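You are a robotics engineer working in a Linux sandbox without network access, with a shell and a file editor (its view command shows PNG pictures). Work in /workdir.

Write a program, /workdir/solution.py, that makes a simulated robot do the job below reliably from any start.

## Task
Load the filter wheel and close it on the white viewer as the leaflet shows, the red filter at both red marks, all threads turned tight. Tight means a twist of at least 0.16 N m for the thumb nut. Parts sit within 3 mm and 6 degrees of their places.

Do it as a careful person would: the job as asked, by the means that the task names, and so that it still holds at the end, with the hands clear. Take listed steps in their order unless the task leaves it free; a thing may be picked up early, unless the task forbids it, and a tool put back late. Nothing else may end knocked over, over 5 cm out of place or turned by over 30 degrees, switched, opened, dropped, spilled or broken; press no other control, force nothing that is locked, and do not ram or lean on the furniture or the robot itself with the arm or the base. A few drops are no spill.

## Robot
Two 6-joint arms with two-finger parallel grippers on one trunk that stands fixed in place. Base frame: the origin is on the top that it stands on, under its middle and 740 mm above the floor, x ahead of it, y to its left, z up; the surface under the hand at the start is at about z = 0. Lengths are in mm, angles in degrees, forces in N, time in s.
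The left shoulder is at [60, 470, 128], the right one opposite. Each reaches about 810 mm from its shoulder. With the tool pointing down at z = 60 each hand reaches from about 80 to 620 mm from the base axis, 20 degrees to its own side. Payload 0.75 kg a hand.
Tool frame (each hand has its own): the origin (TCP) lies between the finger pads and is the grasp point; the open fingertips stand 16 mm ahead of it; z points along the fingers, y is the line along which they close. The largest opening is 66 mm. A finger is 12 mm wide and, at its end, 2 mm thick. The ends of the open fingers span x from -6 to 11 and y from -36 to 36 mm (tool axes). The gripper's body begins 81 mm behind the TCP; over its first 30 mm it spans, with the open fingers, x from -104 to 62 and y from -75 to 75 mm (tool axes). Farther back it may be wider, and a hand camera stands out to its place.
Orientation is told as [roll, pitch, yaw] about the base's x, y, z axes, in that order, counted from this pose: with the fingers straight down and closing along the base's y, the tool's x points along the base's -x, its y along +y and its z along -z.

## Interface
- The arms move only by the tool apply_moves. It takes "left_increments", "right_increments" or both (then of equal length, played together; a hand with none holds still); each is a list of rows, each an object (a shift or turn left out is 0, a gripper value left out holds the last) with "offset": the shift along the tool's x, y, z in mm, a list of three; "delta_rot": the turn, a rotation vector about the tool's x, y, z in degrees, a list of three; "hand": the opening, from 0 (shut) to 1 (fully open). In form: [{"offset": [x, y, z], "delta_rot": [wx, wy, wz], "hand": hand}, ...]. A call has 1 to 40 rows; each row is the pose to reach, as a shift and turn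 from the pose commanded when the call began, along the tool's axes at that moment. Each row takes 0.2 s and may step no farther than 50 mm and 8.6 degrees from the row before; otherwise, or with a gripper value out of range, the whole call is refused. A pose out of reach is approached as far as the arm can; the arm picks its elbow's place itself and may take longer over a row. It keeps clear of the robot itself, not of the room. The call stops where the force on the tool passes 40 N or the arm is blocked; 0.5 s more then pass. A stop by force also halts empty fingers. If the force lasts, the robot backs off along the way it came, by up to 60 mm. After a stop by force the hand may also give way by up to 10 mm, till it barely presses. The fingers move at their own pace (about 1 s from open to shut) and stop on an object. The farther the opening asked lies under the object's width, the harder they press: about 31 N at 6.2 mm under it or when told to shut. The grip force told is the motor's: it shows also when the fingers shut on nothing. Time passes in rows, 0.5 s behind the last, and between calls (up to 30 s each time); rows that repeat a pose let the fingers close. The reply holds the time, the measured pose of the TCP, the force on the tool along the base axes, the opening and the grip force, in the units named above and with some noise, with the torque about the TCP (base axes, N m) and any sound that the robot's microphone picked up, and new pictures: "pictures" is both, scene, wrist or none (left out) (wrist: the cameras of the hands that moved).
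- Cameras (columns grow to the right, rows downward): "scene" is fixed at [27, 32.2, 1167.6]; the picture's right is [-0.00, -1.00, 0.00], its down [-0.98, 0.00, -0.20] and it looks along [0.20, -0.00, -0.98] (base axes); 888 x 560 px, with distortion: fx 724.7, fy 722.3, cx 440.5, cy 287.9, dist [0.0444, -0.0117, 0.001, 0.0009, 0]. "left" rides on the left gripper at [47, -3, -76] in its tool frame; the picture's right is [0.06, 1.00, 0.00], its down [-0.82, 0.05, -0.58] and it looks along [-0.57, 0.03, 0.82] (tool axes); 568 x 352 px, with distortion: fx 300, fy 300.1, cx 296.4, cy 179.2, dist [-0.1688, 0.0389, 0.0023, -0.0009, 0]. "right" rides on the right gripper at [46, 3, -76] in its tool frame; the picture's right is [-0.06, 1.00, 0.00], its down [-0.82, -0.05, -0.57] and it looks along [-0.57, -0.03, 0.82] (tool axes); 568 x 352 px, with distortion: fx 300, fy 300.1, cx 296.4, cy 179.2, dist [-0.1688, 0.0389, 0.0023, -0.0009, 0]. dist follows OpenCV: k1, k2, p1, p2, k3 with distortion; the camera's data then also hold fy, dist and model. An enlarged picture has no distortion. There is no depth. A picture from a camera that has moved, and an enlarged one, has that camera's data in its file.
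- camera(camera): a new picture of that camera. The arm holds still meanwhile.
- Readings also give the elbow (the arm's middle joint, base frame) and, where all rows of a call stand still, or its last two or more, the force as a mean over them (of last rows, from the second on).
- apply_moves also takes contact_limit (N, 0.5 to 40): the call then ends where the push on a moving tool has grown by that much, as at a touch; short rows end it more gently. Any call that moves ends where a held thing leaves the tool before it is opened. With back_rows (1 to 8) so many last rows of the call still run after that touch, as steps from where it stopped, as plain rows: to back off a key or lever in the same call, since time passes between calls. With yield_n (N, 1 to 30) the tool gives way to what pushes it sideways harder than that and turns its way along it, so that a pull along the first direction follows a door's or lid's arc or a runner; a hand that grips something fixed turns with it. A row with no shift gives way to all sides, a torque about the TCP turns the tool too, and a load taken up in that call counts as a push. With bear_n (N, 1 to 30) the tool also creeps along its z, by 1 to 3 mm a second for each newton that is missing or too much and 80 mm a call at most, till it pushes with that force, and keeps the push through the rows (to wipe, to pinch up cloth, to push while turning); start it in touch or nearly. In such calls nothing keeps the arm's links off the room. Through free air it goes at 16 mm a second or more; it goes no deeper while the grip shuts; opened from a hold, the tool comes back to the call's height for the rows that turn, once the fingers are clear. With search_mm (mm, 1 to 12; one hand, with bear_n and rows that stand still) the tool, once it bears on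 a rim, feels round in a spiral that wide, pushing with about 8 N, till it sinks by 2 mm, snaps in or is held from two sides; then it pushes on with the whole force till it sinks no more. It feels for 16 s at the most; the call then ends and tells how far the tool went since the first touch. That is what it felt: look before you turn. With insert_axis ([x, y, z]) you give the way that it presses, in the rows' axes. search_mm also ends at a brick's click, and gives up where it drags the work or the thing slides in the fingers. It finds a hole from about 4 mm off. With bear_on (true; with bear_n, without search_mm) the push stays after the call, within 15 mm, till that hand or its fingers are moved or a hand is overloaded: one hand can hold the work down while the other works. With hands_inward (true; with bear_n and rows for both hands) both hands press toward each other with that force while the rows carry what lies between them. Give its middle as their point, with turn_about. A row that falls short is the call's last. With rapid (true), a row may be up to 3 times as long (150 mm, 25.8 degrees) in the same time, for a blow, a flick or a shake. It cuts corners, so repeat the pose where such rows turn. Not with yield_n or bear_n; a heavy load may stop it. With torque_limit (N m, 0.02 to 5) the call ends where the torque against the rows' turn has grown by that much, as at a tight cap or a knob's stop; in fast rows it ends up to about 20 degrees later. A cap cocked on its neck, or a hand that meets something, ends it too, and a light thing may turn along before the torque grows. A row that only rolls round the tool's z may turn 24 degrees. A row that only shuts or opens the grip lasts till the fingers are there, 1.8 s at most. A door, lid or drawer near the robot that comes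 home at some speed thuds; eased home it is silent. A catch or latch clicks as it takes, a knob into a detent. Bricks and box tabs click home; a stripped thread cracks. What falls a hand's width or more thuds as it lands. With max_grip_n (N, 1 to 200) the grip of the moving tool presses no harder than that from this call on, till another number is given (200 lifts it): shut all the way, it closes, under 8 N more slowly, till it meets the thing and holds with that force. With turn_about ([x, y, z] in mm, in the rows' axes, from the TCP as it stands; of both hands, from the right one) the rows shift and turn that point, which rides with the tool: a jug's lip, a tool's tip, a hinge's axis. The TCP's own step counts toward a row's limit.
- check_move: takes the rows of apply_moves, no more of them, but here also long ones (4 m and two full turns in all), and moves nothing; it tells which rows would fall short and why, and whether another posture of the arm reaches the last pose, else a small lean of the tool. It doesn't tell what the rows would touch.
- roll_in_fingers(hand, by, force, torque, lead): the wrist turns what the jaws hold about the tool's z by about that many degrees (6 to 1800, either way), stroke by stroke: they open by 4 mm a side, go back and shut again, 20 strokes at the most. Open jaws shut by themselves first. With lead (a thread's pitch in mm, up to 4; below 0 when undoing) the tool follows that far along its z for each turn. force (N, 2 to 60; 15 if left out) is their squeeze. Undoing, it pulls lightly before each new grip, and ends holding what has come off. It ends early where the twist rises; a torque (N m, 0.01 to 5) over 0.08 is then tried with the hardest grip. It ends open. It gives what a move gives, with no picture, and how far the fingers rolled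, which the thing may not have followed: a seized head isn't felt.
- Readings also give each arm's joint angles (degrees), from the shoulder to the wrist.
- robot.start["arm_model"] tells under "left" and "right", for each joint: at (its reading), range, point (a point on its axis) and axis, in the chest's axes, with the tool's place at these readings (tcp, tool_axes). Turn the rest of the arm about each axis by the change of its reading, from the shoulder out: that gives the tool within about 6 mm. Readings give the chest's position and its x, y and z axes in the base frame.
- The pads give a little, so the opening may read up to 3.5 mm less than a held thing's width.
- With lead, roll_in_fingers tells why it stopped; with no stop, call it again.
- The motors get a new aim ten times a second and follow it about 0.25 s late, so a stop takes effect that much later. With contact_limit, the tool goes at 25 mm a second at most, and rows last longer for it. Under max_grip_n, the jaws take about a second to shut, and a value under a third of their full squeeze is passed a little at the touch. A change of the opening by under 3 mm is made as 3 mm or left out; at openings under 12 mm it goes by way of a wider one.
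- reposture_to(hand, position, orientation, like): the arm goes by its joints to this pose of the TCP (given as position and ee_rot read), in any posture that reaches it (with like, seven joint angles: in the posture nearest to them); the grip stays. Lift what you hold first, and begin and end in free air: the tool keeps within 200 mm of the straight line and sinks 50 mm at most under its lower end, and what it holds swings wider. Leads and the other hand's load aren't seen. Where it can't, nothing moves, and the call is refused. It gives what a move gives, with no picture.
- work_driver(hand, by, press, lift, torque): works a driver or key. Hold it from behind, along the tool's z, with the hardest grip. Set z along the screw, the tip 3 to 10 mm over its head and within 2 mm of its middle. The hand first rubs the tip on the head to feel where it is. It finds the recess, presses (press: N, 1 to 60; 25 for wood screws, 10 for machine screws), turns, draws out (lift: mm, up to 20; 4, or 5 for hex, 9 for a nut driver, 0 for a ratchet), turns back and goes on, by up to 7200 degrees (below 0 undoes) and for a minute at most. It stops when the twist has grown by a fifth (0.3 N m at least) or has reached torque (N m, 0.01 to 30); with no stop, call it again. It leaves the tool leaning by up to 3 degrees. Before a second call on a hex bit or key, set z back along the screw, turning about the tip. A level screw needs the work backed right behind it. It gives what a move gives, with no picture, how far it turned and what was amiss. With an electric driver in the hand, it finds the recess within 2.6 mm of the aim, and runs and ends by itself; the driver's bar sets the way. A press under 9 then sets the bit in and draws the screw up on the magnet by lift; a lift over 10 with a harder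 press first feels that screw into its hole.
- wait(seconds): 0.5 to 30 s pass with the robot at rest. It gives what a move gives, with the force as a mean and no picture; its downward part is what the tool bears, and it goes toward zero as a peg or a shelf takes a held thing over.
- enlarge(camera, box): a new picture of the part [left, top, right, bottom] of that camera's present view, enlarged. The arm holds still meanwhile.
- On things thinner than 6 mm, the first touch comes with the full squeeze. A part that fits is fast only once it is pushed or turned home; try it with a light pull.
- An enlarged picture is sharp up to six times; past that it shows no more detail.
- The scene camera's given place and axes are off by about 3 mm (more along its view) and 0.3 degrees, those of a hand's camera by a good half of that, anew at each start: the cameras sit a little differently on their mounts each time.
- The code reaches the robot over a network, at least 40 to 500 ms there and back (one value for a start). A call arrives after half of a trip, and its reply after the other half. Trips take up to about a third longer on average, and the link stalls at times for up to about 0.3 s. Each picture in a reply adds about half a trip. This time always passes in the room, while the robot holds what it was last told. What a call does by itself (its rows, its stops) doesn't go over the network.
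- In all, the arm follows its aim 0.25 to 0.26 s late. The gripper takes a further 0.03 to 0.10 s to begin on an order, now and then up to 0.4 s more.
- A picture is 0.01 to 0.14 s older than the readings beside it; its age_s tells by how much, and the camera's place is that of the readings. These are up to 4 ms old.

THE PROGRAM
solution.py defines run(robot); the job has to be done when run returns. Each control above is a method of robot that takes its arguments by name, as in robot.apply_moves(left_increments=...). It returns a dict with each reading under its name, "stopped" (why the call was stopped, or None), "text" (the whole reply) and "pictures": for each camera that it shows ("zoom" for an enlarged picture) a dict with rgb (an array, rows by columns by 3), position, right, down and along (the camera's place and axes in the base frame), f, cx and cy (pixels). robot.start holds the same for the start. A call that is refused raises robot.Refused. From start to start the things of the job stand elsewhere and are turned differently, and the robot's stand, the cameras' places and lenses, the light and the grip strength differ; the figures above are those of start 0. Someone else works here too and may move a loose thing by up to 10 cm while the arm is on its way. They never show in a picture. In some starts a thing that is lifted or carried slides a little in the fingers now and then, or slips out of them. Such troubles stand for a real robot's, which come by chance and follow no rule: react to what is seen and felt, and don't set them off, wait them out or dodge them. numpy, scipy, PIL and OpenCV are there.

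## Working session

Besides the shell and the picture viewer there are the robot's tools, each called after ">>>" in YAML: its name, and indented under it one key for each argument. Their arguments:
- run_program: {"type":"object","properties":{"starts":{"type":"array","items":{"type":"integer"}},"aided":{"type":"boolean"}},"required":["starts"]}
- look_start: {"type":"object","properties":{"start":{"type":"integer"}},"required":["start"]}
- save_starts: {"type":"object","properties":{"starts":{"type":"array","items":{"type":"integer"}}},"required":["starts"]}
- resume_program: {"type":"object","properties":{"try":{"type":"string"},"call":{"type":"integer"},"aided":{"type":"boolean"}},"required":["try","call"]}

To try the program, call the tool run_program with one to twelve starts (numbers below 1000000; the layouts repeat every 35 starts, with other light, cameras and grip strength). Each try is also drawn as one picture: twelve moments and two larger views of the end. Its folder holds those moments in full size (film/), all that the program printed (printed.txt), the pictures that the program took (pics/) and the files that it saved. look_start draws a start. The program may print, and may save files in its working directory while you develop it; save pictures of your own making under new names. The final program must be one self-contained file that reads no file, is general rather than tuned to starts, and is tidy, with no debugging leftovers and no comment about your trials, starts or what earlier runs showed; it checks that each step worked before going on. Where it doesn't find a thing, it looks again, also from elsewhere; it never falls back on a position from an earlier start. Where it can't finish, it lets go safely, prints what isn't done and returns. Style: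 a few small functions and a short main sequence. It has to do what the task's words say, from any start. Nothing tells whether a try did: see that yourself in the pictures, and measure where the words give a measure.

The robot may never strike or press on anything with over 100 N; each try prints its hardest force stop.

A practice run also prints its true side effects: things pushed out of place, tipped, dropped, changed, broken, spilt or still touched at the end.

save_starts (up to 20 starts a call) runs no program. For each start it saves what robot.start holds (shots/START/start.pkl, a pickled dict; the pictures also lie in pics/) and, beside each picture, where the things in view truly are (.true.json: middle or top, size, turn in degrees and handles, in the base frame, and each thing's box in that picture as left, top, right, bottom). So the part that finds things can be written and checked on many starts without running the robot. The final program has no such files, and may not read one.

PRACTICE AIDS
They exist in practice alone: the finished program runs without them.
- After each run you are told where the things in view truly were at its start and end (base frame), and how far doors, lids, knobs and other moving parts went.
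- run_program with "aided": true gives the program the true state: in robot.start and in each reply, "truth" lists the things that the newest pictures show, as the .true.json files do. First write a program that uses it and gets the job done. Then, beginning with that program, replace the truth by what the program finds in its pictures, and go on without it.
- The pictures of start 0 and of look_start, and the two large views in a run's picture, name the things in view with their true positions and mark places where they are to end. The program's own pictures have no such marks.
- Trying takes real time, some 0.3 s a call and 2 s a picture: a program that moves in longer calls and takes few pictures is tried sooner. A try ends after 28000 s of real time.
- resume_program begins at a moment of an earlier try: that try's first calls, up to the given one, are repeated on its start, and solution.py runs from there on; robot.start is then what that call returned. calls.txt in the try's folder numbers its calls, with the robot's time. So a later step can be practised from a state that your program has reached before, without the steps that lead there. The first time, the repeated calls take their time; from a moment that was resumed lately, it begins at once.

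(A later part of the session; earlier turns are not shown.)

```bash
cd /workdir; cat src/e_view.py src/f_world.py
```

```text
# -------------------------------------------------------------------- seeing

class View:
    """A picture freed of distortion; camera(state) gives the pose it was taken from."""

    def __init__(self, picture, camera, arm=None):
        self.camera, self.maps = camera, {}
        lens = np.array([[picture["f"], 0, picture["cx"]], [0, picture.get("fy", picture["f"]), picture["cy"]], [0, 0, 1]])
        margin = 40
        self.focal, self.centre = lens.diagonal()[:2], lens[:2, 2] + margin
        rgb = picture["rgb"].astype(np.float32)
        self.size = np.array(rgb.shape[1::-1]) + 2 * margin
        grid = cv2.initUndistortRectifyMap(lens, np.array(picture.get("dist", [0.] * 5)), None,
                                           lens + np.outer([margin, margin, 0], [0, 0, 1]), tuple(self.size), cv2.CV_32FC1)
        self.rgb = cv2.remap(rgb, *grid, cv2.INTER_CUBIC, borderMode=cv2.BORDER_REPLICATE).clip(0, 255)
        free = cv2.remap(np.ones(rgb.shape[:2], np.uint8), *grid, cv2.INTER_NEAREST)
        free[[0, -1]] = free[:, [0, -1]] = 0
        for finger in arm.fingers(arm.width) if arm else ():
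            corners = self.project(apply(inv(camera(arm.belief.x)) @ arm.frame(), finger))
            cv2.fillConvexPoly(free, cv2.convexHull(corners.astype(np.int32)), 0)
        self.free = cv2.erode(free, np.ones((7, 7))) > 0
        self.rgb = cv2.GaussianBlur(self.rgb, (0, 0), .6)
        lit = self.rgb[self.free & (self.rgb.min(2) > 60) & (np.ptp(self.rgb, axis=2) < 50)]
        grey = np.median(lit, 0) if len(lit) else np.full(3, 150, np.float32)
        self.hsv = cv2.cvtColor(self.rgb * (150 / grey), cv2.COLOR_RGB2HSV)

    def project(self, X):
        return X[..., :2] / np.maximum(X[..., 2:], 1) * self.focal + self.centre

    def at(self, image, u):
        u = np.clip(u + .5, 0, self.size - 1).astype(int)
        return image[u[..., 1], u[..., 0]]

    def tint(self, hue, u=None):
        """The strength of a colour, in the whole picture or at the pixels u."""
        hsv = self.hsv if u is None else self.at(self.hsv, u)
        return hsv[..., 1] * hsv[..., 2] * np.exp(-(wrap(hsv[..., 0] - hue) / (30 if hue > 90 else 14)) ** 4)

    def slopes(self, shape):
        """The direction in which brightness, or the shape's colour, grows at each pixel."""
        key = shape.hue, shape.faint
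        if key not in self.maps:
            image = self.rgb.mean(2) if shape.hue is None else self.tint(shape.hue)
            slope = np.stack(np.gradient(cv2.GaussianBlur(np.log(image + 25), (0, 0), 1.1))[::-1], -1)
            self.maps[key] = slope * (self.free / (radial(slope) + shape.faint / 2))[..., None]
        return self.maps[key]

    def suits(self, shape, T):
        """Whether a colourless part is as dark, or as light, as it should be."""
        rim = shape.key[self.outline(T, shape.key)[2], :3] * [.9, .9, 1]
        _, saturation, value = self.at(self.hsv, self.project(apply(T, rim))).T
        return shape.hue is not None or np.median(saturation * value) < 22 and (np.median(value) < 75) == shape.dark

    def red_dot(self, T):
        """By how much the wheel is truly turned from the pose T; None if its dot doesn't show."""
        u = self.project(apply(T, np.c_[SIX * 75.5, [9] * 6]))
        red = self.tint(HUES["red"], u) * self.at(self.free, u)
        return 60 * red.argmax() if red.max() > max(15, 3 * np.sort(red)[-2]) else None

    def outline(self, T, edges):
        """Pixels of edge samples, their outward normals, and whether their side shows."""
        X, along = apply(T, edges[:, :3]), rotate(T, edges[:, 3:6])
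        along = along[..., :2] * X[..., 2:] - X[..., :2] * along[..., 2:]
        normal = along[..., ::-1] * [-1, 1] / (radial(along)[..., None] + 1e-9)
        outward = rotate(T, np.cross(edges[:, 3:6], [0, 0, 1]))
        return self.project(X), normal, (outward * X).sum(-1) * edges[:, 7] <= 0

    def facing(self, T, edges):
        """The edge samples whose side shows, thinned out to some pixels apart."""
        u, _, shows = self.outline(T, edges)
        marks = np.r_[0, radial(np.diff(u, axis=0)).clip(0, 3).cumsum()] // 3
        return edges[shows & (np.diff(marks, prepend=-1) > 0)]

    def visible(self, T, edges, solids):
        """The edge samples that are in the picture and behind none of the (pose, shape) solids."""
        edges = self.facing(T, edges)
        edges = edges[self.at(self.free, self.project(apply(T, edges[:, :3])))]
        for place, shape in solids:
            X, eye = apply(inv(place) @ T, edges[:, :3]), inv(place)[:3, 3]
            rise = np.linspace(.4, shape.top - .4, min(shape.top, 50)) - X[:, 2:]
            rays = X[:, None] + (rise / (eye[2] - X[:, 2:]))[..., None] * (eye - X)[:, None]
            edges = edges[~((rise > .7) & shape.solid(rays)).any(1)]
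        return edges

    def score(self, shape, edges, poses):
        """How well the picture's slopes follow the edges at each of the poses."""
        scores = []
        for some in np.array_split(poses, len(poses) // 1000 + 1):
            u, normal, shows = self.outline(some, edges)
            agree = (self.at(self.slopes(shape), u) * normal).sum(-1)
            agree = np.where(edges[:, 6], agree * edges[:, 6], abs(agree)).clip(0)
            scores.append((agree * agree * agree * shows).sum(-1) / (shows.sum(-1) + 1))
        return np.concatenate(scores)

    def trace(self, shape, edges, T, reach):
        """Points of the picture's edges within reach (pixels) of the samples, their normals, and which exist."""
        u, normal, _ = self.outline(T, edges)
        steps = np.arange(-reach - 2, reach + 2.1, .5)
        lines = u[:, None] + steps[:, None] * normal[:, None]
        sideways = normal[:, None, ::-1] * [1, -1]
        level = np.mean([cv2.remap(self.rgb, (lines + k * sideways).astype(np.float32), None, cv2.INTER_LINEAR)
                         for k in (-1, 0, 1)], 0)
        slope = 2 * gaussian_filter1d(level, 1, axis=1, order=1)
        slope = np.where(edges[:, 6:7], slope.mean(2) * edges[:, 6:7], np.sqrt((slope ** 2).mean(2)))
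        peaks = (slope >= np.roll(slope, 1, 1)) & (slope > np.roll(slope, -1, 1)) & (abs(steps) <= reach)
        peaks &= slope > shape.faint * (level.mean(2) + 25) / 2
        if shape.hue is not None:
            peaks &= self.tint(shape.hue, lines) > 10
        i, j = np.arange(len(u)), (peaks * slope * np.exp(-(steps / reach) ** 2)).argmax(1)
        a, b, c = slope[i, j - 1], slope[i, j], slope[i, j + 1]
        shift = steps[j] + .25 * (a - c) / np.minimum(a - 2 * b + c, -1e-6)
        return u + shift[:, None] * normal, normal, peaks[i, j]


@dataclass
class Fit:
    pose: np.ndarray
    weight: np.ndarray   # information matrix
    share: float         # of the visible edge samples, those that the picture bears out
    whole: float         # the same of all that face the camera
    score: float
    surprise: float      # squared distance from the expected pose, in standard deviations
    blur: float          # how uncertain the edges' places were beforehand, in pixels

    def merit(self):
        return self.share - self.surprise / 150


def home_in(view, shape, edges, start, spread):
    """The best scoring pose around start, from ever tighter clouds of trial poses."""
    random = np.random.default_rng(0)
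    root = np.linalg.cholesky(spread)
    best = np.zeros((1, 6))
    for scale, count in ((1.4, 1500), (.4, 500), (.15, 300)):
        trials = np.vstack([best, np.resize(best, (count, 6)) + scale * random.normal(size=(count, 6))])
        scores = view.score(shape, edges, start @ motion(trials @ root.T)) - .003 * (trials ** 2).sum(1)
        best = trials[np.argsort(-scores)[:12]]
    return start @ motion(root @ best[0])


def fit(view, thing, others, expected, covariance, spread):
    """Fit a thing's edges to the picture, near its expected pose in the camera's frame."""
    shape, prior = thing.shape, inv(covariance + FIT_NOISE)
    edges = view.visible(expected, thing.edges, others + [(expected, shape)])
    if len(edges) < 20:
        return None
    T = home_in(view, shape, edges[::len(edges) // 100 + 1], expected, spread + FIT_NOISE)
    for reach in (5, 3, 2, 1.5):
        if reach > 2:
            edges = view.visible(T, thing.edges, others + [(T, shape)])
        if len(edges) < 20:
            return None
        points, normal, found = view.trace(shape, edges, T, reach)
        for _ in range(3):
            near = T @ motion(np.eye(7, 6, -1) * .01)
            misses = ((view.project(apply(near, edges[:, :3])) - points) * normal).sum(-1)
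            miss, J = misses[0], (misses[1:] - misses[0]) * 100
            trust = found / (1 + (miss * 3 / reach) ** 2) ** 2
            weight = (J * trust) @ J.T
            T = T @ motion(-inv(weight + prior) @ (J @ (trust * miss) + prior @ twist(inv(expected) @ T)))
    off, good = twist(inv(expected) @ T), found & (abs(miss) < 1 + .15 * view.focal[0] / T[2, 3])
    return Fit(T, weight, good.mean(), good.sum() / len(view.facing(T, thing.edges)),
               view.score(shape, edges, T[None])[0], off @ prior @ off, np.sqrt((covariance @ J * J).sum(0).mean()))


TABLE = np.mgrid[-60:660:2.5, -660:660:2.5, 0:1].reshape(3, -1).T
SCENE_ERRORS = (6, 6, 8, .3, .3, .3)


class World:
    """The arms, the things and how pictures tell where they are."""

    def __init__(self, start):
        self.belief = belief = Belief()
        self.arms = [Arm(belief, start, side) for side in ("left", "right")]
        self.scene = belief.block(SCENE_ERRORS)
        shapes = dict(leaflet=LEAFLET, viewer=VIEWER, wheel=WHEEL, cover=COVER, **FILTERS, nut=NUT)
        self.things = {name: Thing(belief, name, shape) for name, shape in shapes.items()}

    def known(self, but=None):
        return [thing for thing in self.things.values() if not thing.root().lost and thing is not but]

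    def lost(self):
        return [thing for thing in self.things.values() if thing.lost]

    def hand_view(self, arm, picture):
        return View(picture, arm.camera, arm)

    def scene_view(self, picture):
        axes = np.eye(4)
        axes[:3, :3] = Rotation.from_matrix(np.transpose([picture[k] for k in ("right", "down", "along")])).as_matrix()
        return View(picture, lambda x: pose(*picture["position"]) @ motion(x[..., self.scene]) @ axes)

    def match(self, view, thing, roughly=None):
        """Fit a thing where it is believed to be; roughly bounds how far from there it is sought."""
        T, _, C = self.belief.predict(lambda x: inv(view.camera(x)) @ thing.frame(x))
        eye = inv(view.camera(self.belief.x))
        others = [(eye @ t.frame(), t.shape) for t in self.known(but=thing)]
        return fit(view, thing, others, T, C, C if roughly is None else inv(inv(C) + np.diag(1 / np.square(roughly))))

    def accept(self, view, thing, result):
        self.belief.update(lambda x: inv(view.camera(x)) @ thing.frame(x), result.pose, result.weight)

    def track(self, view, thing, aimed=False):
        """True if the thing is about where it is believed to be, False if not, None if the picture doesn't tell.

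        A glimpse of a thing whose place is vague is easily mistaken, so it counts only if the camera was aimed at it.
        """
        result = self.match(view, thing)
        if result is None or result.blur > 5 and result.whole < .3 and result.share > .55 and not aimed:
            return None
        if (result.share < .8 or result.surprise > 15) and self.face(thing) is thing:
            before = self.belief.P.copy()
            thing.jolt()
            shifted = self.match(view, thing)
            if (shifted and shifted.share > .68 and shifted.merit() > result.merit() + .15
                    and (shifted.whole > .25 or thing.held())):
                result = shifted
            else:
                self.belief.P = before
        if result.share < np.interp(result.blur, (2, 6), (.42, .65)) or result.surprise > 40:
            return False
        self.accept(view, thing, result)
        return True

    def review(self, view, within=2000, aim=None):
        """Track the known things within a distance from the camera: the one aimed at first, then the big and near."""
        eye = view.camera(self.belief.x)[:3, 3]
        away = {thing: norm(thing.frame()[:3, 3] - eye) for thing in self.known()}
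        order = sorted(away, key=lambda t: (t is not aim, self.face(t) is not t, away[t] / min(t.shape.radius, 80)))
        return {thing: self.track(view, thing, thing is aim) if away[thing] < within else None for thing in order}

    def doubt(self, arm):
        """Forget what was learnt of an arm's errors, as a mistaken edge may have spoilt it."""
        for block, sigma in (arm.offsets, OFFSETS), (arm.flex, FLEX), (arm.drift, DRIFT), (self.scene, SCENE_ERRORS):
            self.belief.fade(block, 0, sigma)
        for thing in self.known():
            if not thing.parent:
                thing.loosen((5, 5, 0, 0, 0, 1))

    def search(self, view):
        for thing in self.lost():
            self.seek(view, thing)

    def face(self, thing):
        """The topmost disc that lies on a thing, or else the thing itself."""
        discs = [disc for disc in (self.things["wheel"], self.things["cover"]) if disc.parent is thing]
        return self.face(discs[0]) if discs else thing

    def marks(self, thing):
        """The shape by which a thing is sought: the rim of the disc that covers it, or else its own."""
        disc = self.face(thing)
        if disc is thing:
            return thing.shape
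        key = disc.shape.key + np.eye(8)[2] * (inv(thing.frame()) @ disc.frame())[2, 3]
        return replace(thing.shape, key=key, faint=disc.shape.faint, pivot=0, period=80)

    def candidates(self, view, thing, shape):
        """The likeliest poses of a thing anywhere on the table."""
        eye = inv(view.camera(self.belief.x))
        X = apply(eye @ pose(z=shape.key[:, 2].mean()), TABLE)
        spots = TABLE[view.at(view.free, view.project(X)) & (X[:, 2] > 50)]
        spots = spots[room(self, spots) > 0]
        turns = heading(thing.place) + np.resize([0, 3, -3, 6, -6, 9, -9], len(spots))
        poses = pose(spots[:, 0], spots[:, 1], rz=turns) @ pose(-shape.pivot)
        scores = view.score(shape, shape.key[::len(shape.key) // 70 + 1], eye @ poses)
        places = []
        while len(places) < 4 and scores.max(initial=0) > .15:
            turned = pose(shape.pivot, rz=np.arange(-shape.period, shape.period + 1, 3) / 2) @ pose(-shape.pivot)
            turned = poses[scores.argmax()] @ turned
            places.append(turned[view.score(shape, shape.more[::3], eye @ turned).argmax()])
            scores[radial(spots - spots[scores.argmax()]) < 15] = -1
        return places

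    def seek(self, view, thing):
        """Look for a lost thing all over the table."""
        last, marks, results = thing.place, self.marks(thing), []
        size, least = 2 + thing.shape.radius / 25, .45 if marks is thing.shape else .3
        seats = [seat for seat in thing.seats if not seat[0].root().lost]
        for parent, place in [(None, place) for place in self.candidates(view, thing, marks)] + seats:
            thing.put(parent, place, ASKEW if parent else ANYWHERE)
            result = self.match(view, thing, (size, size, 99, 99, 99, 4))
            if result and result.share > .68 and result.whole > least and result.score > .3 and result.surprise < 25:
                turn = view.red_dot(result.pose) if thing.shape is WHEEL else 0
                if turn is not None and view.suits(thing.shape, result.pose):
                    results.append((result.whole * result.score, len(results), parent, place, turn, result))
        if not results:
            thing.parent, thing.place, thing.lost = None, last, True
            return
        *_, parent, place, turn, result = max(results)
        thing.put(parent, place, ASKEW if parent else ANYWHERE)
        self.accept(view, thing, result)
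        if turn:
            thing.put(parent, thing.local() @ pose(rz=turn), ASKEW if parent else ANYWHERE)
            self.track(view, thing)
```

```bash
cd /workdir; cat src/g_plan.py src/h_job.py
```

```text
# ------------------------------------------------------------------ planning

@dataclass
class Handling:
    height: float        # of the fingertips over the part's bottom
    width: float         # between the fingers
    grip_step: int       # turn between the ways to grip it
    seat_step: int       # turn between the ways it fits
    entry: float         # height over its seat at which it meets its guide
    home: float          # height over its seat under which it is safely in
    lead: float = 0      # length of the guide's thin end, over the entry
    most_tilt: int = 30  # of the hand that sets it in


HANDLING = dict(wheel=Handling(14, 28, 60, 360, 33, 6, lead=12), cover=Handling(7, 44, 10, 60, 11, 5),
                nut=Handling(6.5, 30, 10, 10, 2.5, 1.4, most_tilt=0),
                **{colour: Handling(8, 40, 10, 10, 5, 3.5) for colour in HUES})
CARRY = 108          # height of the fingertips, or of a held part's bottom, that clears the viewer's post
FOOT = 118           # the robot keeps a hand this far from the foot of its arm
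TOO_COSTLY = 25


@dataclass
class Way:
    cost: float
    arm: Arm
    grip: np.ndarray     # the tool's pose in the part's frame


def grip_pose(height, yaw, tilt):
    """The tool's pose in a part's frame; tilt leans the fingertips toward the direction yaw."""
    return pose(z=height, rz=yaw) @ pose(ry=-tilt) @ DOWN @ pose(z=-16)


def raised(tool, rise):
    return pose(z=rise) @ tool


def headroom(tool):
    return np.maximum(CARRY + 20 - tool[..., 2, 3], 25)


def hovering(tool):
    """The pose straight above a tool pose at which the hand is clear of everything."""
    return raised(tool, headroom(tool))


def overlook(tool):
    """A pose above a tool pose, and so far back that the camera sees what the fingers are going to."""
    rise = headroom(tool)
    back = 30 - rise * radial(tool[..., :3, 2]) / tool[..., 2, 2]
    return pose(-back * tool[..., 1, 1], back * tool[..., 0, 1], rise) @ tool


def hand_points(width):
    """Points on the hand in the tool frame, and the room that each should have."""
    points = [[x * (6 + .25 * s), y * (width / 2 + 2 + .42 * s), 16 - s, 1 + .2 * s]
              for s in (0, 8, 20, 35, 60) for x in (-1, 1) for y in (-1, 1)]
    points += [[x, y, z, 15] for x in (-104, -20, 62) for y in (-75, 0, 75) for z in (-81, -150)]
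    return np.array(points)[:, :3], np.array(points)[:, 3]


def room(world, X, but=()):
    """How far the points X are from the camera's stand, the arms' feet and the things."""
    def from_block(P, half, radius, top):
        return np.maximum(radial((abs(P[..., :2]) - half).clip(0)) - radius, P[..., 2] - top)

    gaps = [from_block(X, 0, 52, 70), from_block(X, 0, 32, 900)]
    for arm in world.arms:
        gaps += [from_block(X - arm.base, 0, 105, -105), from_block(X - arm.base, 0, 55, 40)]
    for thing in world.known():
        if thing not in but and not thing.held():
            P = apply(inv(thing.frame()), X)
            gaps += [from_block(P, *block) for block in thing.shape.blocks]
            if thing.shape is LEAFLET:
                gaps.append(np.max([.5 * P[..., 2] - .87 * P[..., 0], abs(P[..., 1]) - 210, P[..., 2] - 265], 0) - 8)
    return np.min(gaps, 0)


def costs_at(world, arm, thing, tool):
    """Costs of holding a thing with the tool at these poses, and of coming from above; endless if out of reach."""
    tools = np.array([tool, hovering(tool), overlook(tool)])
    q = arm.aim(tools)
    points, wanted = hand_points(HANDLING[thing.name].width + 12)
    gap = (room(world, apply(tools, points), but=[thing]) - wanted).min(-1)
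    foot = (norm(apply(arm.forward(q), points) - arm.base * [1, 1, 0], axis=-1) - wanted).min(-1) - FOOT
    spare = (np.minimum(q - LOWEST[arm.side], HIGHEST[arm.side] - q) * [3, 1, 1, 1, 1, 1]).min(-1)
    costs = (2 * np.exp(-gap / 2) + 10 * np.exp(-foot / 5) + 6 * np.exp(-spare / 12)
             + (q[..., 5] / 120) ** 2 + (q[..., 3] / 40) ** 2)
    for balked in arm.balked:
        costs += 15 * np.exp(-(((q - balked) / [10, 10, 15, 25, 15, 30]) ** 2).sum(-1))
    return np.where(spare > 0, costs, np.inf).max(0)


def plan(world, thing, start, seat, most_tilt=45, arms=None):
    """The best way to take a thing from the pose start to the pose seat."""
    how = HANDLING[thing.name]
    yaws, turns = np.arange(0, 36, how.grip_step // 10), np.arange(0, 36, how.seat_step // 10)
    tilts, ways = np.arange(0, most_tilt + 1, 5)[:, None], []
    grips = grip_pose(how.height, np.arange(36) * 10, tilts)
    for arm in arms or world.arms:
        take, leave = (costs_at(world, arm, thing, frame @ grips) for frame in (start, seat))
        costs = take[:, yaws] + leave[:, (yaws[:, None] + turns) % 36].min(-1) + (tilts / 15) ** 2
        ways.append(Way(costs.min(), arm, grips[:, yaws].reshape(-1, 4, 4)[costs.argmin()]))
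    return min(ways, key=lambda way: way.cost)


def best_turn(world, thing, seat):
    """The cost of setting a held thing in a seat, and the turn in it that suits the arm best."""
    turns = pose(rz=np.arange(0, 360, HANDLING[thing.name].seat_step))
    costs = costs_at(world, thing.parent, thing, seat @ turns @ inv(thing.local()))
    return costs.min(), turns[costs.argmin()]


def waystation(world, thing, seat):
    """A free place on the table where a thing can be set down to be gripped anew for its seat."""
    def cost(place):
        there = best_turn(world, thing, place)[0] if thing.held() else plan(world, thing, thing.frame(), place).cost
        return there + min(plan(world, thing, place, seat, HANDLING[thing.name].most_tilt).cost, 1000)

    spots = np.mgrid[120:480:60, -420:421:60, 0:1].reshape(3, -1).T
    gaps = room(world, spots, but=[thing])
    spots = spots[gaps >= min(thing.shape.radius + 25, gaps.max())]
    turns = (0, 90, -90) if thing.shape is WHEEL else (0,)
    return min((pose(*spot, rz=heading(seat) + turn) for spot in spots for turn in turns), key=cost)


# -------------------------------------------------------------------- moving

TUCKED = np.array([0, -5, 95, 0, 85, 0])
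# Hand poses to look round from: bearing from the shoulder toward the middle, distance, tilt, turn.
LOOKOUTS = [(-25, 240, -12, 0), (15, 240, -12, 0), (55, 240, -12, 0), (65, 240, -12, 50),
            (60, 360, 0, 0), (30, 360, 0, 0), (0, 360, 0, 0), (-45, 240, -12, 0)]


class Robot:
    """Moves and looks, keeping the world up to date."""

    def __init__(self, robot):
        self.robot, self.world = robot, World(robot.start)

    def call(self, control, **arguments):
        reply = getattr(self.robot, control)(**arguments)
        for arm in self.world.arms:
            if arm.side + "_position" in reply:
                arm.read(reply)
            if arm.side + "_increments" in arguments and reply["stopped"]:
                arm.slack = -SAG * arm.load(arm.q)
        return reply

    def move(self, paths, pace=.7, pressing=False, **options):
        """Lead each arm through its list of joint readings."""
        plans = {arm: arm.rows(path, pace) for arm, path in paths.items()}
        count = max(map(len, plans.values()))
        for first in range(0, count, 40):
            increments = {}
            for arm, steps in plans.items():
                steps = [steps[min(i, len(steps) - 1)] for i in range(first, min(first + 40, count))]
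                rows = twist(inv(arm.command(arm.q, arm.slack)) @ arm.command(*np.transpose(steps, (1, 0, 2))))
                increments[arm.side + "_increments"] = [
                    dict(offset=row[:3].tolist(), delta_rot=row[3:].tolist(), hand=arm.opening / 66) for row in rows]
            reply = self.call("apply_moves", **increments, **options)
            for arm, steps in plans.items():
                q, arm.slack = steps[min(first + 39, len(steps) - 1)]
                if pressing and not reply["stopped"]:
                    arm.slack = arm.slack + q - arm.q
            if reply["stopped"]:
                raise Trouble("a move was stopped: " + reply["stopped"])

    def grip(self, arm, opening, force=200):
        arm.opening = opening
        self.call("apply_moves", **{arm.side + "_increments": [dict(hand=opening / 66)] * 2}, max_grip_n=force)

    def roll(self, arm, angle, step=20, **options):
        """Turn the tool about its own axis; two rows at the end let the readings come to rest."""
        angles = [*np.linspace(0, angle, int(abs(angle) / step) + 2)[1:], angle, angle]
        rows = [dict(delta_rot=[0, 0, float(a)]) for a in angles]
        return self.call("apply_moves", **{arm.side + "_increments": rows}, **options)

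    def route(self, arm, goal):
        """Joint readings that lead to a tool pose; the arm draws in on its way as far as is needed."""
        points = hand_points(arm.opening)[0]
        for thing in self.world.known():
            if thing.parent is arm:
                points = np.vstack([points, apply(thing.local(), circle(thing.shape.radius, 0, 0, spacing=20)[:, :3])])
        end, routes = arm.aim(goal), []
        for share in (0, .2, .4, .7, 1):
            path = [q + share * (TUCKED - q) * [0, 1, 1, 1, 1, 0] for q in (arm.q, end) if share] + [end]
            along = np.concatenate([np.linspace(a, b, 25) for a, b in zip([arm.q] + path, path)])
            gaps = room(self.world, apply(arm.frame(q=along), points)).min(-1)
            routes.append((min(gaps.min(), gaps[0] - 3, gaps[-1] - 3, 15) - 2 * share, share, path))
        return max(routes)[2]

    def travel(self, arm, *goals):
        """Go round whatever is in the way to the first tool pose, and straight on to the others."""
        self.move({arm: self.route(arm, goals[0]) + [arm.aim(goal) for goal in goals[1:]]})

    def rise(self, arm, by=None, then=()):
        """Straight up, by default until the hand is clear of everything, and then on to other poses."""
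        tool = arm.frame()
        goals = [raised(tool, (by or headroom(tool)) * share / 3) for share in (1, 2, 3)]
        self.move({arm: [arm.aim(goal) for goal in (*goals, *then)]})

    def settle(self, arm, goal, tolerance):
        """Bring the tool to its goal, in as many small moves as friction calls for. True if it gets there."""
        for _ in range(5):
            if (abs(twist(inv(goal) @ arm.frame())) < tolerance).all():
                return True
            self.move({arm: [arm.nudge(goal, np.eye(4))]})
        if (abs(twist(inv(goal) @ arm.frame())) < 2 * np.array(tolerance)).all():
            return True
        arm.balked.append(arm.aim(goal))
        return False

    def look(self, arm, aim=None, within=300):
        """Take a picture with a hand's camera and fit what it shows. Tells what track() said of each thing."""
        view = self.world.hand_view(arm, self.call("camera", camera=arm.side)["pictures"][arm.side])
        self.world.belief.fade(arm.drift, 1, DRIFT / 4)
        return view, self.world.review(view, within, aim)

    def scene_views(self):
        picture = self.call("camera", camera="scene")["pictures"]["scene"]
        whole = self.world.scene_view(picture)
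        yield whole
        eye = inv(whole.camera(self.world.belief.x))
        for x, y in np.mgrid[140:441:300, -400:401:400].reshape(2, -1).T:
            corners = whole.project(apply(eye, [x, y, 0] + np.array([[a, b, 0] for a in (-230, 230) for b in (-280, 280)])))
            corners = (corners - whole.centre + [picture["cx"], picture["cy"]]).clip(0, picture["rgb"].shape[1::-1])
            if np.ptp(corners, axis=0).min() > 40:
                box = np.r_[corners.min(0), corners.max(0)].astype(int).tolist()
                yield self.world.scene_view(self.call("enlarge", camera="scene", box=box)["pictures"]["zoom"])

    @staticmethod
    def lookout(arm, bearing, distance, tilt, turn):
        inward = -np.sign(arm.base[1])
        return pose(*arm.base[:2], rz=inward * bearing) @ pose(distance, 0, 300, rz=inward * turn) @ pose(ry=-tilt) @ DOWN

    def looks_round(self):
        """Views from all cameras, with the hands at one lookout after the other."""
        for number, spot in enumerate(LOOKOUTS):
            self.move({arm: self.route(arm, self.lookout(arm, *spot)) for arm in self.world.arms})
            for view in self.scene_views() if number % 2 == 0 else ():
                self.world.review(view)
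                yield view
            for arm in self.world.arms:
                yield self.look(arm, within=2000)[0]

    def survey(self, *things):
        """Look round until the places of these things are known. True if they are."""
        views = self.looks_round()
        while any(thing and thing.root().lost for thing in things):
            view = next(views, None)
            if view is None:
                return False
            self.world.search(view)
        return True

    def find(self, *things):
        if not self.survey(*things):
            raise Trouble("not found: " + ", ".join(thing.name for thing in self.world.lost()))

    def make_way(self, busy=None):
        """Swing the idle arms away from the middle."""
        for arm in self.world.arms:
            if arm is not busy and abs(arm.q[0]) > 30:
                self.travel(arm, self.lookout(arm, *LOOKOUTS[0]))
```

```bash
cd /workdir; cat src/i_steps.py src/z_debug.py
```

```text
# ---------------------------------------------------------- handling the parts

def confirm(robot, arm, thing):
    """Check that a thing is where it is believed to be; if it is not, seek it in the same picture."""
    world, root, face = robot.world, thing.root(), robot.world.face(thing)
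    root.loosen((1, 1, 0, 0, 0, .5))
    view, seen = robot.look(arm, face)
    if not seen[face]:
        world.doubt(arm)
        seen = world.review(view, 300, face)
    if not seen[face]:
        (thing if seen[world.face(root)] else root).lose()
        world.search(view)
    return bool(seen[face])


def sight(robot, arm, thing, tool):
    """Look at a thing from a tool pose. False if it turns out to be elsewhere."""
    robot.make_way(arm)
    robot.travel(arm, tool)
    return confirm(robot, arm, thing)


def approach(robot, arm, thing, grip):
    """Bring the open fingers round a thing. False if that doesn't work out."""
    how = HANDLING[thing.name]
    arm.opening = how.width + (12 if thing.parent else 16)
    tool, above = thing.frame() @ grip, thing.shape.top - how.height + 14
    robot.travel(arm, hovering(tool), raised(tool, above))
    if (confirm(robot, arm, thing) and robot.settle(arm, raised(thing.frame() @ grip, above), (2, 2, 5, 2, 2, 2))
            and robot.settle(arm, thing.frame() @ grip, (1.5, 2, 1.5, 2, 2, 2)) and confirm(robot, arm, thing)):
        return True
    robot.rise(arm)
    return False


def reach_for(robot, thing, best_way):
    """Bring a hand round a thing in the way that best_way(arms) tells. Tells that arm, or None if it failed."""
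    way = best_way(robot.world.arms)
    if sight(robot, way.arm, thing, overlook(thing.frame() @ way.grip)):
        way = best_way([way.arm])
        if way.cost < 4 * TOO_COSTLY and approach(robot, way.arm, thing, way.grip):
            return way.arm
    return None


def clasp(robot, arm, thing, force=200):
    robot.grip(arm, 0, force)
    if abs(arm.width - HANDLING[thing.name].width + 1.5) > 4:
        raise Trouble(f"the fingers did not close on the {thing.name}")


def let_go(robot, arm, thing):
    """Stop pressing, and open the fingers as far as the room between the filters allows."""
    robot.move({arm: [arm.q]})
    robot.grip(arm, HANDLING[thing.name].width + 11)


def check_hold(robot, arm, thing, parent=None):
    """Look how a thing sits in the fingers. True if its parent, too, is where it is believed to be."""
    thing.loosen((.3, .3, .2, .7, .7, .5))
    if parent and parent.shape is WHEEL:
        parent.loosen((0, 0, 0, 0, 0, 1))
    seen = robot.look(arm, thing)[1]
    if arm.width < HANDLING[thing.name].width - 6 or not seen[thing]:
        raise Trouble(f"the {thing.name} slipped in the fingers")
    return not parent or seen[robot.world.face(parent)] is not False


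def pick_up(robot, arm, thing):
    clasp(robot, arm, thing)
    held = inv(arm.frame()) @ thing.frame()
    held[1, 3] -= (held @ [0, 0, HANDLING[thing.name].height, 1])[1]
    thing.put(arm, held, (1.5, 1.5, .8, 2, 2, 2))
    robot.rise(arm, 20)
    check_hold(robot, arm, thing)
    robot.rise(arm, max(CARRY - thing.frame()[2, 3], 10))


def fetch(robot, thing, parent, place):
    """Pick a thing up so that it can go to its place, setting it down on the way if one grip won't do."""
    world, how = robot.world, HANDLING[thing.name]

    def best_way(arms):
        return plan(world, thing, thing.frame(), frame_of(parent) @ place, how.most_tilt if parent else 45, arms)

    for _ in range(6):
        robot.find(thing, parent)
        way = best_way(world.arms)
        if parent and way.cost > TOO_COSTLY:
            spot = waystation(world, thing, parent.frame() @ place)
            fetch(robot, thing, None, spot)
            put_aside(robot, thing, spot)
            continue
        if parent and thing.shape is WHEEL:
            # The wheel will hide the viewer from the hand, so the hand looks at the viewer first.
            if not all(sight(robot, way.arm, parent, over(parent.frame() @ place @ way.grip))
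                       for over in (overlook, lambda tool: raised(tool, how.entry + how.lead + 15))):
                continue
        arm = reach_for(robot, thing, best_way)
        if arm:
            return pick_up(robot, arm, thing)
    raise Trouble(f"the {thing.name} could not be picked up")


def frame_of(parent):
    return parent.frame() if parent else np.eye(4)


def misfit(thing, seat):
    """How far a thing is beside its seat, and how high the highest point of its underside is over it."""
    T = inv(seat) @ thing.frame()
    return radial(T[:3, 3]), T[2, 3] + thing.shape.radius * radial(T[2])


def carry(robot, thing, parent, place):
    """Carry a held thing to just over its place. Tells that place, turned to suit the arm."""
    world, arm, how = robot.world, thing.parent, HANDLING[thing.name]
    for _ in range(3):
        robot.find(parent)
        cost, turn = best_turn(world, thing, frame_of(parent) @ place)
        if cost > 4 * TOO_COSTLY:
            break
        tool = frame_of(parent) @ place @ turn @ inv(thing.local())
        if parent and thing.shape is not WHEEL and not sight(robot, arm, parent, overlook(tool)):
            continue
        tool = frame_of(parent) @ place @ turn @ inv(thing.local())
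        clear = how.entry + how.lead if parent else 0
        robot.travel(arm, raised(tool, max(headroom(tool), clear + 20)), raised(tool, clear + 8))
        return place @ turn
    raise Trouble(f"the {thing.name} cannot be brought to its place")


def line_up(robot, thing, parent, place):
    """Poise a held thing so that the shoulder alone takes it into its guide. Tells the joint readings there.

    One joint that moves by itself keeps its course, however friction makes it stick and slip.
    """
    arm, how, shoulder = thing.parent, HANDLING[thing.name], np.arange(6) == SHOULDER
    for attempt in range(16):
        if (attempt % 4 == 0 or attempt == 1) and not check_hold(robot, arm, thing, parent):
            return None
        entry = parent.frame() @ place @ pose(z=how.entry)
        q = arm.nearest(entry, thing.local(), np.arange(6) != ELBOW)
        poised = np.where(shoulder, q, arm.q)
        best, miss, now = twist(inv(entry) @ arm.frame(q=np.array([q, poised, arm.q])) @ thing.local())
        if not 3 < now[2] - how.lead < 16 or radial(best[3:]) > 1.5:
            robot.move({arm: [arm.aim(entry @ pose(z=how.lead + 8) @ inv(thing.local()))]})
        elif radial(miss) > .45 + .04 * attempt or abs(miss[5]) > 1.5:
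            robot.move({arm: [np.where(shoulder, arm.q, q)]})
        else:
            break
    return poised


def circling(arm, thing, seat, radius):
    """Joint readings that lead a held thing once round the seat's axis and onto it, without shoulder or elbow."""
    free, now = ~np.isin(np.arange(6), (SHOULDER, ELBOW)), inv(seat) @ thing.frame()
    offsets = [*circle(radius, 0, 0, spacing=radius * .75)[:, :2], (0, 0)] if radius else [(0, 0)]
    return [arm.nearest(seat @ pose(*(offset - now[:2, 3])) @ now, thing.local(), free) for offset in offsets]


def lower(robot, thing, parent, place, poised):
    """Lower a held thing into its seat, with little force; where it catches, circle it. True if it is seen to be in."""
    arm, how, radii = thing.parent, HANDLING[thing.name], [4, 3, 2, 0]
    down = np.eye(6)[SHOULDER]
    down /= arm.frame(q=poised)[2, 3] - arm.frame(q=poised + down)[2, 3]
    path = [poised + 9 * down]
    for _ in range(8):
        robot.move({arm: path}, pressing=True)
        robot.world.belief.fade(arm.drift, 1, DRIFT)
        check_hold(robot, arm, thing, parent)
        seat = parent.frame() @ place
        beside, over = misfit(thing, seat)
        if over < how.home or beside > 3.5 or not radii:
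            break
        if over < how.entry - 3:
            path = [arm.aim(seat @ pose(z=max(over - 18, -8)) @ inv(thing.local()))]
        else:
            path = [q + 7 * down for q in circling(arm, thing, seat, radii.pop())]
    return over < how.home


def set_in(robot, thing, parent, place):
    """Carry a held thing to a place on its parent and lower it there. Tells that place as it was turned."""
    for _ in range(5):
        place = carry(robot, thing, parent, place)
        poised = line_up(robot, thing, parent, place)
        if poised is not None and lower(robot, thing, parent, place, poised):
            return place
        robot.rise(thing.parent)
    raise Trouble(f"the {thing.name} does not go into its place")


def release(robot, thing, parent, place):
    """Let a thing go at its place, draw back and look at it. True if it is seen."""
    arm = thing.parent
    let_go(robot, arm, thing)
    thing.put(parent, place, (1, 1, 1, 50 / thing.shape.radius, 50 / thing.shape.radius, 2))
    robot.rise(arm, then=[overlook(arm.frame())])
    if parent and parent.shape is WHEEL:
        parent.loosen((0, 0, 0, 0, 0, 3))
    return confirm(robot, arm, thing)


def seated(thing, parent, place):
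    """True if a thing was last seen to sit in its place on its parent; it is then taken to stay there."""
    if thing.parent is not parent:
        return False
    beside, over = misfit(thing, parent.frame() @ place)
    if beside > 2 or over > 3:
        return False
    thing.put(parent, place @ pose(rz=heading(inv(place) @ thing.local())), (.3, .3, .3, .3, .3, .5))
    return True


def put_aside(robot, thing, place):
    """Put a held thing down on the table."""
    arm = thing.parent
    place = carry(robot, thing, None, place)
    for _ in range(4):
        robot.move({arm: [arm.aim(place @ pose(z=-3) @ inv(thing.local()))]}, pressing=True)
        if thing.frame()[2, 3] < 2:
            break
    if release(robot, thing, None, pose(*thing.frame()[:2, 3], rz=heading(thing.frame()))):
        thing.put(None, pose(*thing.frame()[:2, 3], rz=heading(thing.frame())), (2, 2, .3, .1, .1, 2))


def recover(robot, thing, seat):
    """Free the hands after trouble: set the thing down if it is still held, or else give up its place as unknown."""
    try:
        if thing.held() and thing.parent.width > HANDLING[thing.name].width - 6:
            robot.rise(thing.parent)
            put_aside(robot, thing, waystation(robot.world, thing, seat))
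    except Trouble:
        pass
    for arm in robot.world.arms:
        if arm.opening == 0:
            robot.grip(arm, min(max(arm.width, HANDLING[thing.name].width) + 11, 66))
            if thing.held():
                thing.lose()
        if arm.frame()[2, 3] < CARRY:
            robot.rise(arm)


def turn_to_mark(robot, disc, viewer, period):
    """Turn the wheel, or the cover on it, until it is square with the viewer's red mark."""
    def best_way(arms):
        return plan(robot.world, disc, disc.frame(), disc.frame(), 0, arms)

    for _ in range(5):
        robot.find(disc)
        error = wrap(heading(inv(viewer.frame()) @ disc.frame()), period)
        if abs(error) < 1:
            return
        arm = reach_for(robot, disc, best_way)
        if arm:
            clasp(robot, arm, disc)
            for _ in range(3):
                disc.loosen((0, 0, 0, 0, 0, 2))
                robot.look(arm)
                error = wrap(heading(inv(viewer.frame()) @ disc.frame()), period)
                if abs(error) < .4:
                    break
                before = arm.q[5]
                robot.roll(arm, error)
                disc.place = disc.place @ pose(rz=before - arm.q[5])
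            let_go(robot, arm, disc)
            robot.rise(arm, then=[overlook(arm.frame())])
            disc.loosen((0, 0, 0, 0, 0, 2))
            robot.look(arm)
    raise Trouble(f"the {disc.name} could not be turned to the red mark")


# ------------------------------------------------------------------- the nut

STROKE = 150         # the wrist rolls between this angle and its opposite
LEAD = 1.25
NUT_START, NUT_HOME = 85.3, 77.5


def regrip(robot, arm, nut):
    """Take a new hold on the nut with the wrist turned back."""
    let_go(robot, arm, nut)
    robot.roll(arm, -STROKE - arm.q[5])
    nut.loosen((0, 0, .5, 0, 0, 0))
    if not robot.look(arm)[1][nut]:
        raise Trouble("the nut is not on the post")
    upright = nut.parent.frame() @ pose(z=nut.local()[2, 3])
    grip = grip_pose(HANDLING["nut"].height + 1, heading(inv(upright) @ arm.frame() @ DOWN), 0)
    if not robot.settle(arm, upright @ grip, (1, 1.5, 2, 1.5, 1.5, 5)):
        raise Trouble("the fingers do not get round the nut")
    clasp(robot, arm, nut, 16)


def run_down(robot, arm, nut):
    """Turn the nut stroke by stroke, with a light grip, until it bears on the cover."""
    for _ in range(14):
        before = arm.q[5]
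        stopped = robot.roll(arm, STROKE - before, 12, torque_limit=.1, max_grip_n=16)["stopped"]
        if arm.width < HANDLING["nut"].width - 6:
            raise Trouble("the nut slipped out of the fingers")
        nut.place = nut.place @ pose(z=(before - arm.q[5]) * LEAD / 360)
        if stopped and nut.local()[2, 3] < NUT_HOME + 1.5 or nut.local()[2, 3] < NUT_HOME - 2:
            return
        regrip(robot, arm, nut)
    raise Trouble("the nut does not run down the thread")


def tighten(robot, arm, nut):
    """Turn the nut on in small steps, with the full grip, until it resists with a safe margin over the twist asked."""
    for _ in range(4):
        if arm.q[5] > STROKE - 40:
            regrip(robot, arm, nut)
        twists = [0]
        for _ in range(14):
            twists.append(robot.roll(arm, 2.5, max_grip_n=200)[arm.side + "_torque"][2])
            if min(twists[-2:]) > .28:
                return
        if np.median(twists[-5:]) > .24:
            return
    raise Trouble("the nut does not get tight")


def screw_on(robot, nut, viewer, place):
    """Set the nut on the post, unless it is there, and turn it tight. True if it is then seen to be down."""
    if nut.parent is viewer:
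        arm = reach_for(robot, nut, lambda arms: plan(robot.world, nut, nut.frame(), nut.frame(), 0, arms))
        if not arm:
            return False
        clasp(robot, arm, nut, 16)
    else:
        fetch(robot, nut, viewer, place)
        arm = nut.parent
        set_in(robot, nut, viewer, place)
        nut.put(viewer, place, (.3, .3, .5, .5, .5, .01))
    run_down(robot, arm, nut)
    tighten(robot, arm, nut)
    let_go(robot, arm, nut)
    robot.rise(arm, then=[overlook(arm.frame())])
    nut.loosen((0, 0, 1, 0, 0, 0))
    return robot.look(arm)[1][nut] and nut.local()[2, 3] < NUT_HOME + 1.5


# ------------------------------------------------------------------- the job

POCKETS = dict(blue=120, yellow=60, red=0, purple=300, green=240, orange=180)


def install(robot, thing, parent, place):
    """Bring a thing to its place, and start over if something goes wrong."""
    thing.seats = [(parent, place)]
    for _ in range(6):
        robot.find(thing, parent)
        try:
            if thing.shape is NUT:
                if screw_on(robot, thing, parent, place):
                    return
            elif seated(thing, parent, place):
                return
            else:
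                fetch(robot, thing, parent, place)
                release(robot, thing, parent, set_in(robot, thing, parent, place))
        except Trouble:
            recover(robot, thing, parent.frame() @ place)
    raise Trouble(f"the {thing.name} could not be put in its place")


def run(robot):
    robot = Robot(robot)
    things = robot.world.things
    viewer, wheel, cover = things["viewer"], things["wheel"], things["cover"]
    robot.survey(*things.values())
    try:
        install(robot, wheel, viewer, pose(z=42))
        for colour, angle in POCKETS.items():
            install(robot, things[colour], wheel, pose(z=3, rz=angle) @ pose(52))
        turn_to_mark(robot, wheel, viewer, 360)
        install(robot, cover, wheel, pose(z=18))
        install(robot, things["nut"], viewer, pose(z=NUT_START))
    except Trouble as trouble:
        print("Not finished:", trouble)
    robot.make_way()


# ---- development only
import pickle, time, traceback, os
np.set_printoptions(precision=1, suppress=True, linewidth=200)
_log = open('log.txt', 'w'); _S = dict(t=0, n=0, calls=0, depth=0, w=None)
def L(*a): print(f"{_S['t']:.0f} c{_S['calls']}", ' ' * _S['depth'], *a, file=_log, flush=True)
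def _state(w):
    return dict(x=w.belief.x.copy(), P=w.belief.P.copy(), arms=[(a.q, a.width, a.slack, a.opening) for a in w.arms],
                things={n: (None if t.parent is None else getattr(t.parent, 'side', None) or t.parent.name, t.place, {k: v for k, v in vars(t).items() if isinstance(v, (bool, int, float))}) for n, t in w.things.items()})
_call = Robot.call
_moves = []
def call(self, control, **kw):
    _S['w'] = self.world
    r = _call(self, control, **kw); _S['t'] = r.get('time_s', _S['t']); _S['calls'] += 1; _S['r'] = r
    if r.get('truth'): L('TRUTH', ' | '.join(f"{t['name'][:9]} {t['centre']} y{t['yaw']} t{t.get('tilt')}" for t in r['truth'] if np.hypot(*(np.array(t['centre'][:2]) - self.world.things['viewer'].frame()[:2, 3])) < 100))
    if r.get('stopped'): L('STOPPED', r['stopped'])
    for line in r['text'].split('\n'):
        if control == 'roll_in_fingers' or not any(line.startswith(k) for k in ('time_s', 'left_', 'right_', 'chest', 'left joints', 'right joints', 'picture', 'truth')) and line.strip() and control not in ('camera', 'enlarge'): L('TEXT', line[:260])
    return r
Robot.call = call
_move = Robot.move
def move(self, paths, *a, **kw):
    before = {arm: (arm.q, arm.slack) for arm in paths}
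    r = _move(self, paths, *a, **kw)
    for arm, p in paths.items():
        _moves.append((arm.side, *before[arm], p[-1], arm.q, len(p), kw.get('pressing', False), _S['t']))
        if VERBOSE: L('mv', arm.side[0], np.round(p[-1] - before[arm][0], 2).tolist(), 'miss', np.round(arm.q - p[-1], 2).tolist(), 'F', _S['r'][arm.side + '_ft_force'])
    return r
Robot.move = move
_View = View.__init__
def vinit(self, picture, camera, arm=None):
    _View(self, picture, camera, arm); _S['n'] += 1; self.n = _S['n']
    p = dict(picture); p['rgb'] = cv2.imencode('.png', p['rgb'], [cv2.IMWRITE_PNG_COMPRESSION, 1])[1]
    pickle.dump((p, arm and arm.side, _state(_S['w'])), open(f'v{self.n:03d}.pkl', 'wb'))
View.__init__ = vinit
_match = World.match
def match(self, view, thing, roughly=None):
    r = _match(self, view, thing, roughly)
    if r and roughly is None:
        T = inv(view.camera(self.belief.x)) @ thing.frame(); d = twist(inv(T) @ r.pose)
        near = norm(T[:3, 3]) < 260
        _S.setdefault('m', []).append(f"{thing.name[:3]} {r.share:.2f}/{r.surprise:.0f}/w{r.whole:.2f}/b{r.blur:.0f}" + (f" {d}" if near and (thing.held() or thing.shape.radius > 50 or thing.parent is None) else ''))
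    return r
World.match = match
_review = World.review
def review(self, view, *a):
    _S['m'] = []; r = _review(self, view, *a); L(f'v{view.n}', ' | '.join(_S['m'])); return r
World.review = review
_doubt = World.doubt
def doubt(self, arm): L('DOUBT', arm.side); _doubt(self, arm)
World.doubt = doubt
_circling = circling
def circling(arm, thing, seat, radius): L('circle', thing.name, radius); return _circling(arm, thing, seat, radius)
_seek = World.seek
def seek(self, view, thing):
    _seek(self, view, thing)
    if not thing.lost: L(f'v{view.n} found', thing.name, thing.frame()[:3, 3], round(float(heading(thing.frame()))))
World.seek = seek
_settle = Robot.settle
def settle(self, arm, goal, *a, **kw):
    c = _S['calls']; r = _settle(self, arm, goal, *a, **kw); L('settle', _S['calls'] - c, twist(inv(goal) @ arm.frame())); return r
Robot.settle = settle
_roll = Robot.roll
def roll_(self, arm, angle, *a, **kw):
    f = arm.q[5]; r = _roll(self, arm, angle, *a, **kw); L('roll', round(float(angle), 1), 'got', round(float(arm.q[5] - f), 1), 'Mz', r[arm.side + '_torque'][2], 'w', arm.width, r[arm.side + '_grip_force'], 'nutz', round(float(_S['w'].things['nut'].local()[2, 3]), 1)); return r
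Robot.roll = roll_
_misfit = misfit
def misfit(thing, seat):
    r = _misfit(thing, seat); L('misfit', thing.name, np.array(r), twist(inv(seat) @ thing.frame())); return r
def _wrap(name):
    f = globals()[name]
    def g(*a, **kw):
        L('>', name, *[getattr(x, 'name', None) or x.side for x in a if isinstance(x, (Thing, Arm))]); _S['depth'] += 1
        try: r = f(*a, **kw)
        except Trouble as e: L('TROUBLE', e); raise
        finally: _S['depth'] -= 1
        if name == 'clasp': L('width', a[1].width, 'q', a[1].q)
        if name == 'line_up': L('<', 'line_up False' if r is None else twist(inv(a[2].frame() @ a[3]) @ a[1].parent.frame(q=r) @ a[1].local()), 'over', round(float((inv(a[2].frame() @ a[3]) @ a[1].frame())[2, 3]), 1))
        elif isinstance(r, (bool, float, np.floating, np.bool_)): L('<', name, r)
        if name in ('install', 'turn_to_mark'): T = _S['w'].things; L('wheelyaw', round(float(heading(inv(T['viewer'].frame()) @ T['wheel'].frame())), 1))
        return r
    globals()[name] = g
for _n in 'install sight line_up approach clasp pick_up lower let_go carry release seated put_aside screw_on tighten turn_to_mark recover waystation'.split():
    if _n in globals(): _wrap(_n)
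_run = run
def run(robot):
    try: _run(robot)
    except Exception: L(traceback.format_exc()); print(traceback.format_exc()[-300:])
    pickle.dump((_moves, {k: v for k, v in robot.start.items() if k != 'pictures'}, _state(_S['w'])), open('end.pkl', 'wb'))
VERBOSE = True
```

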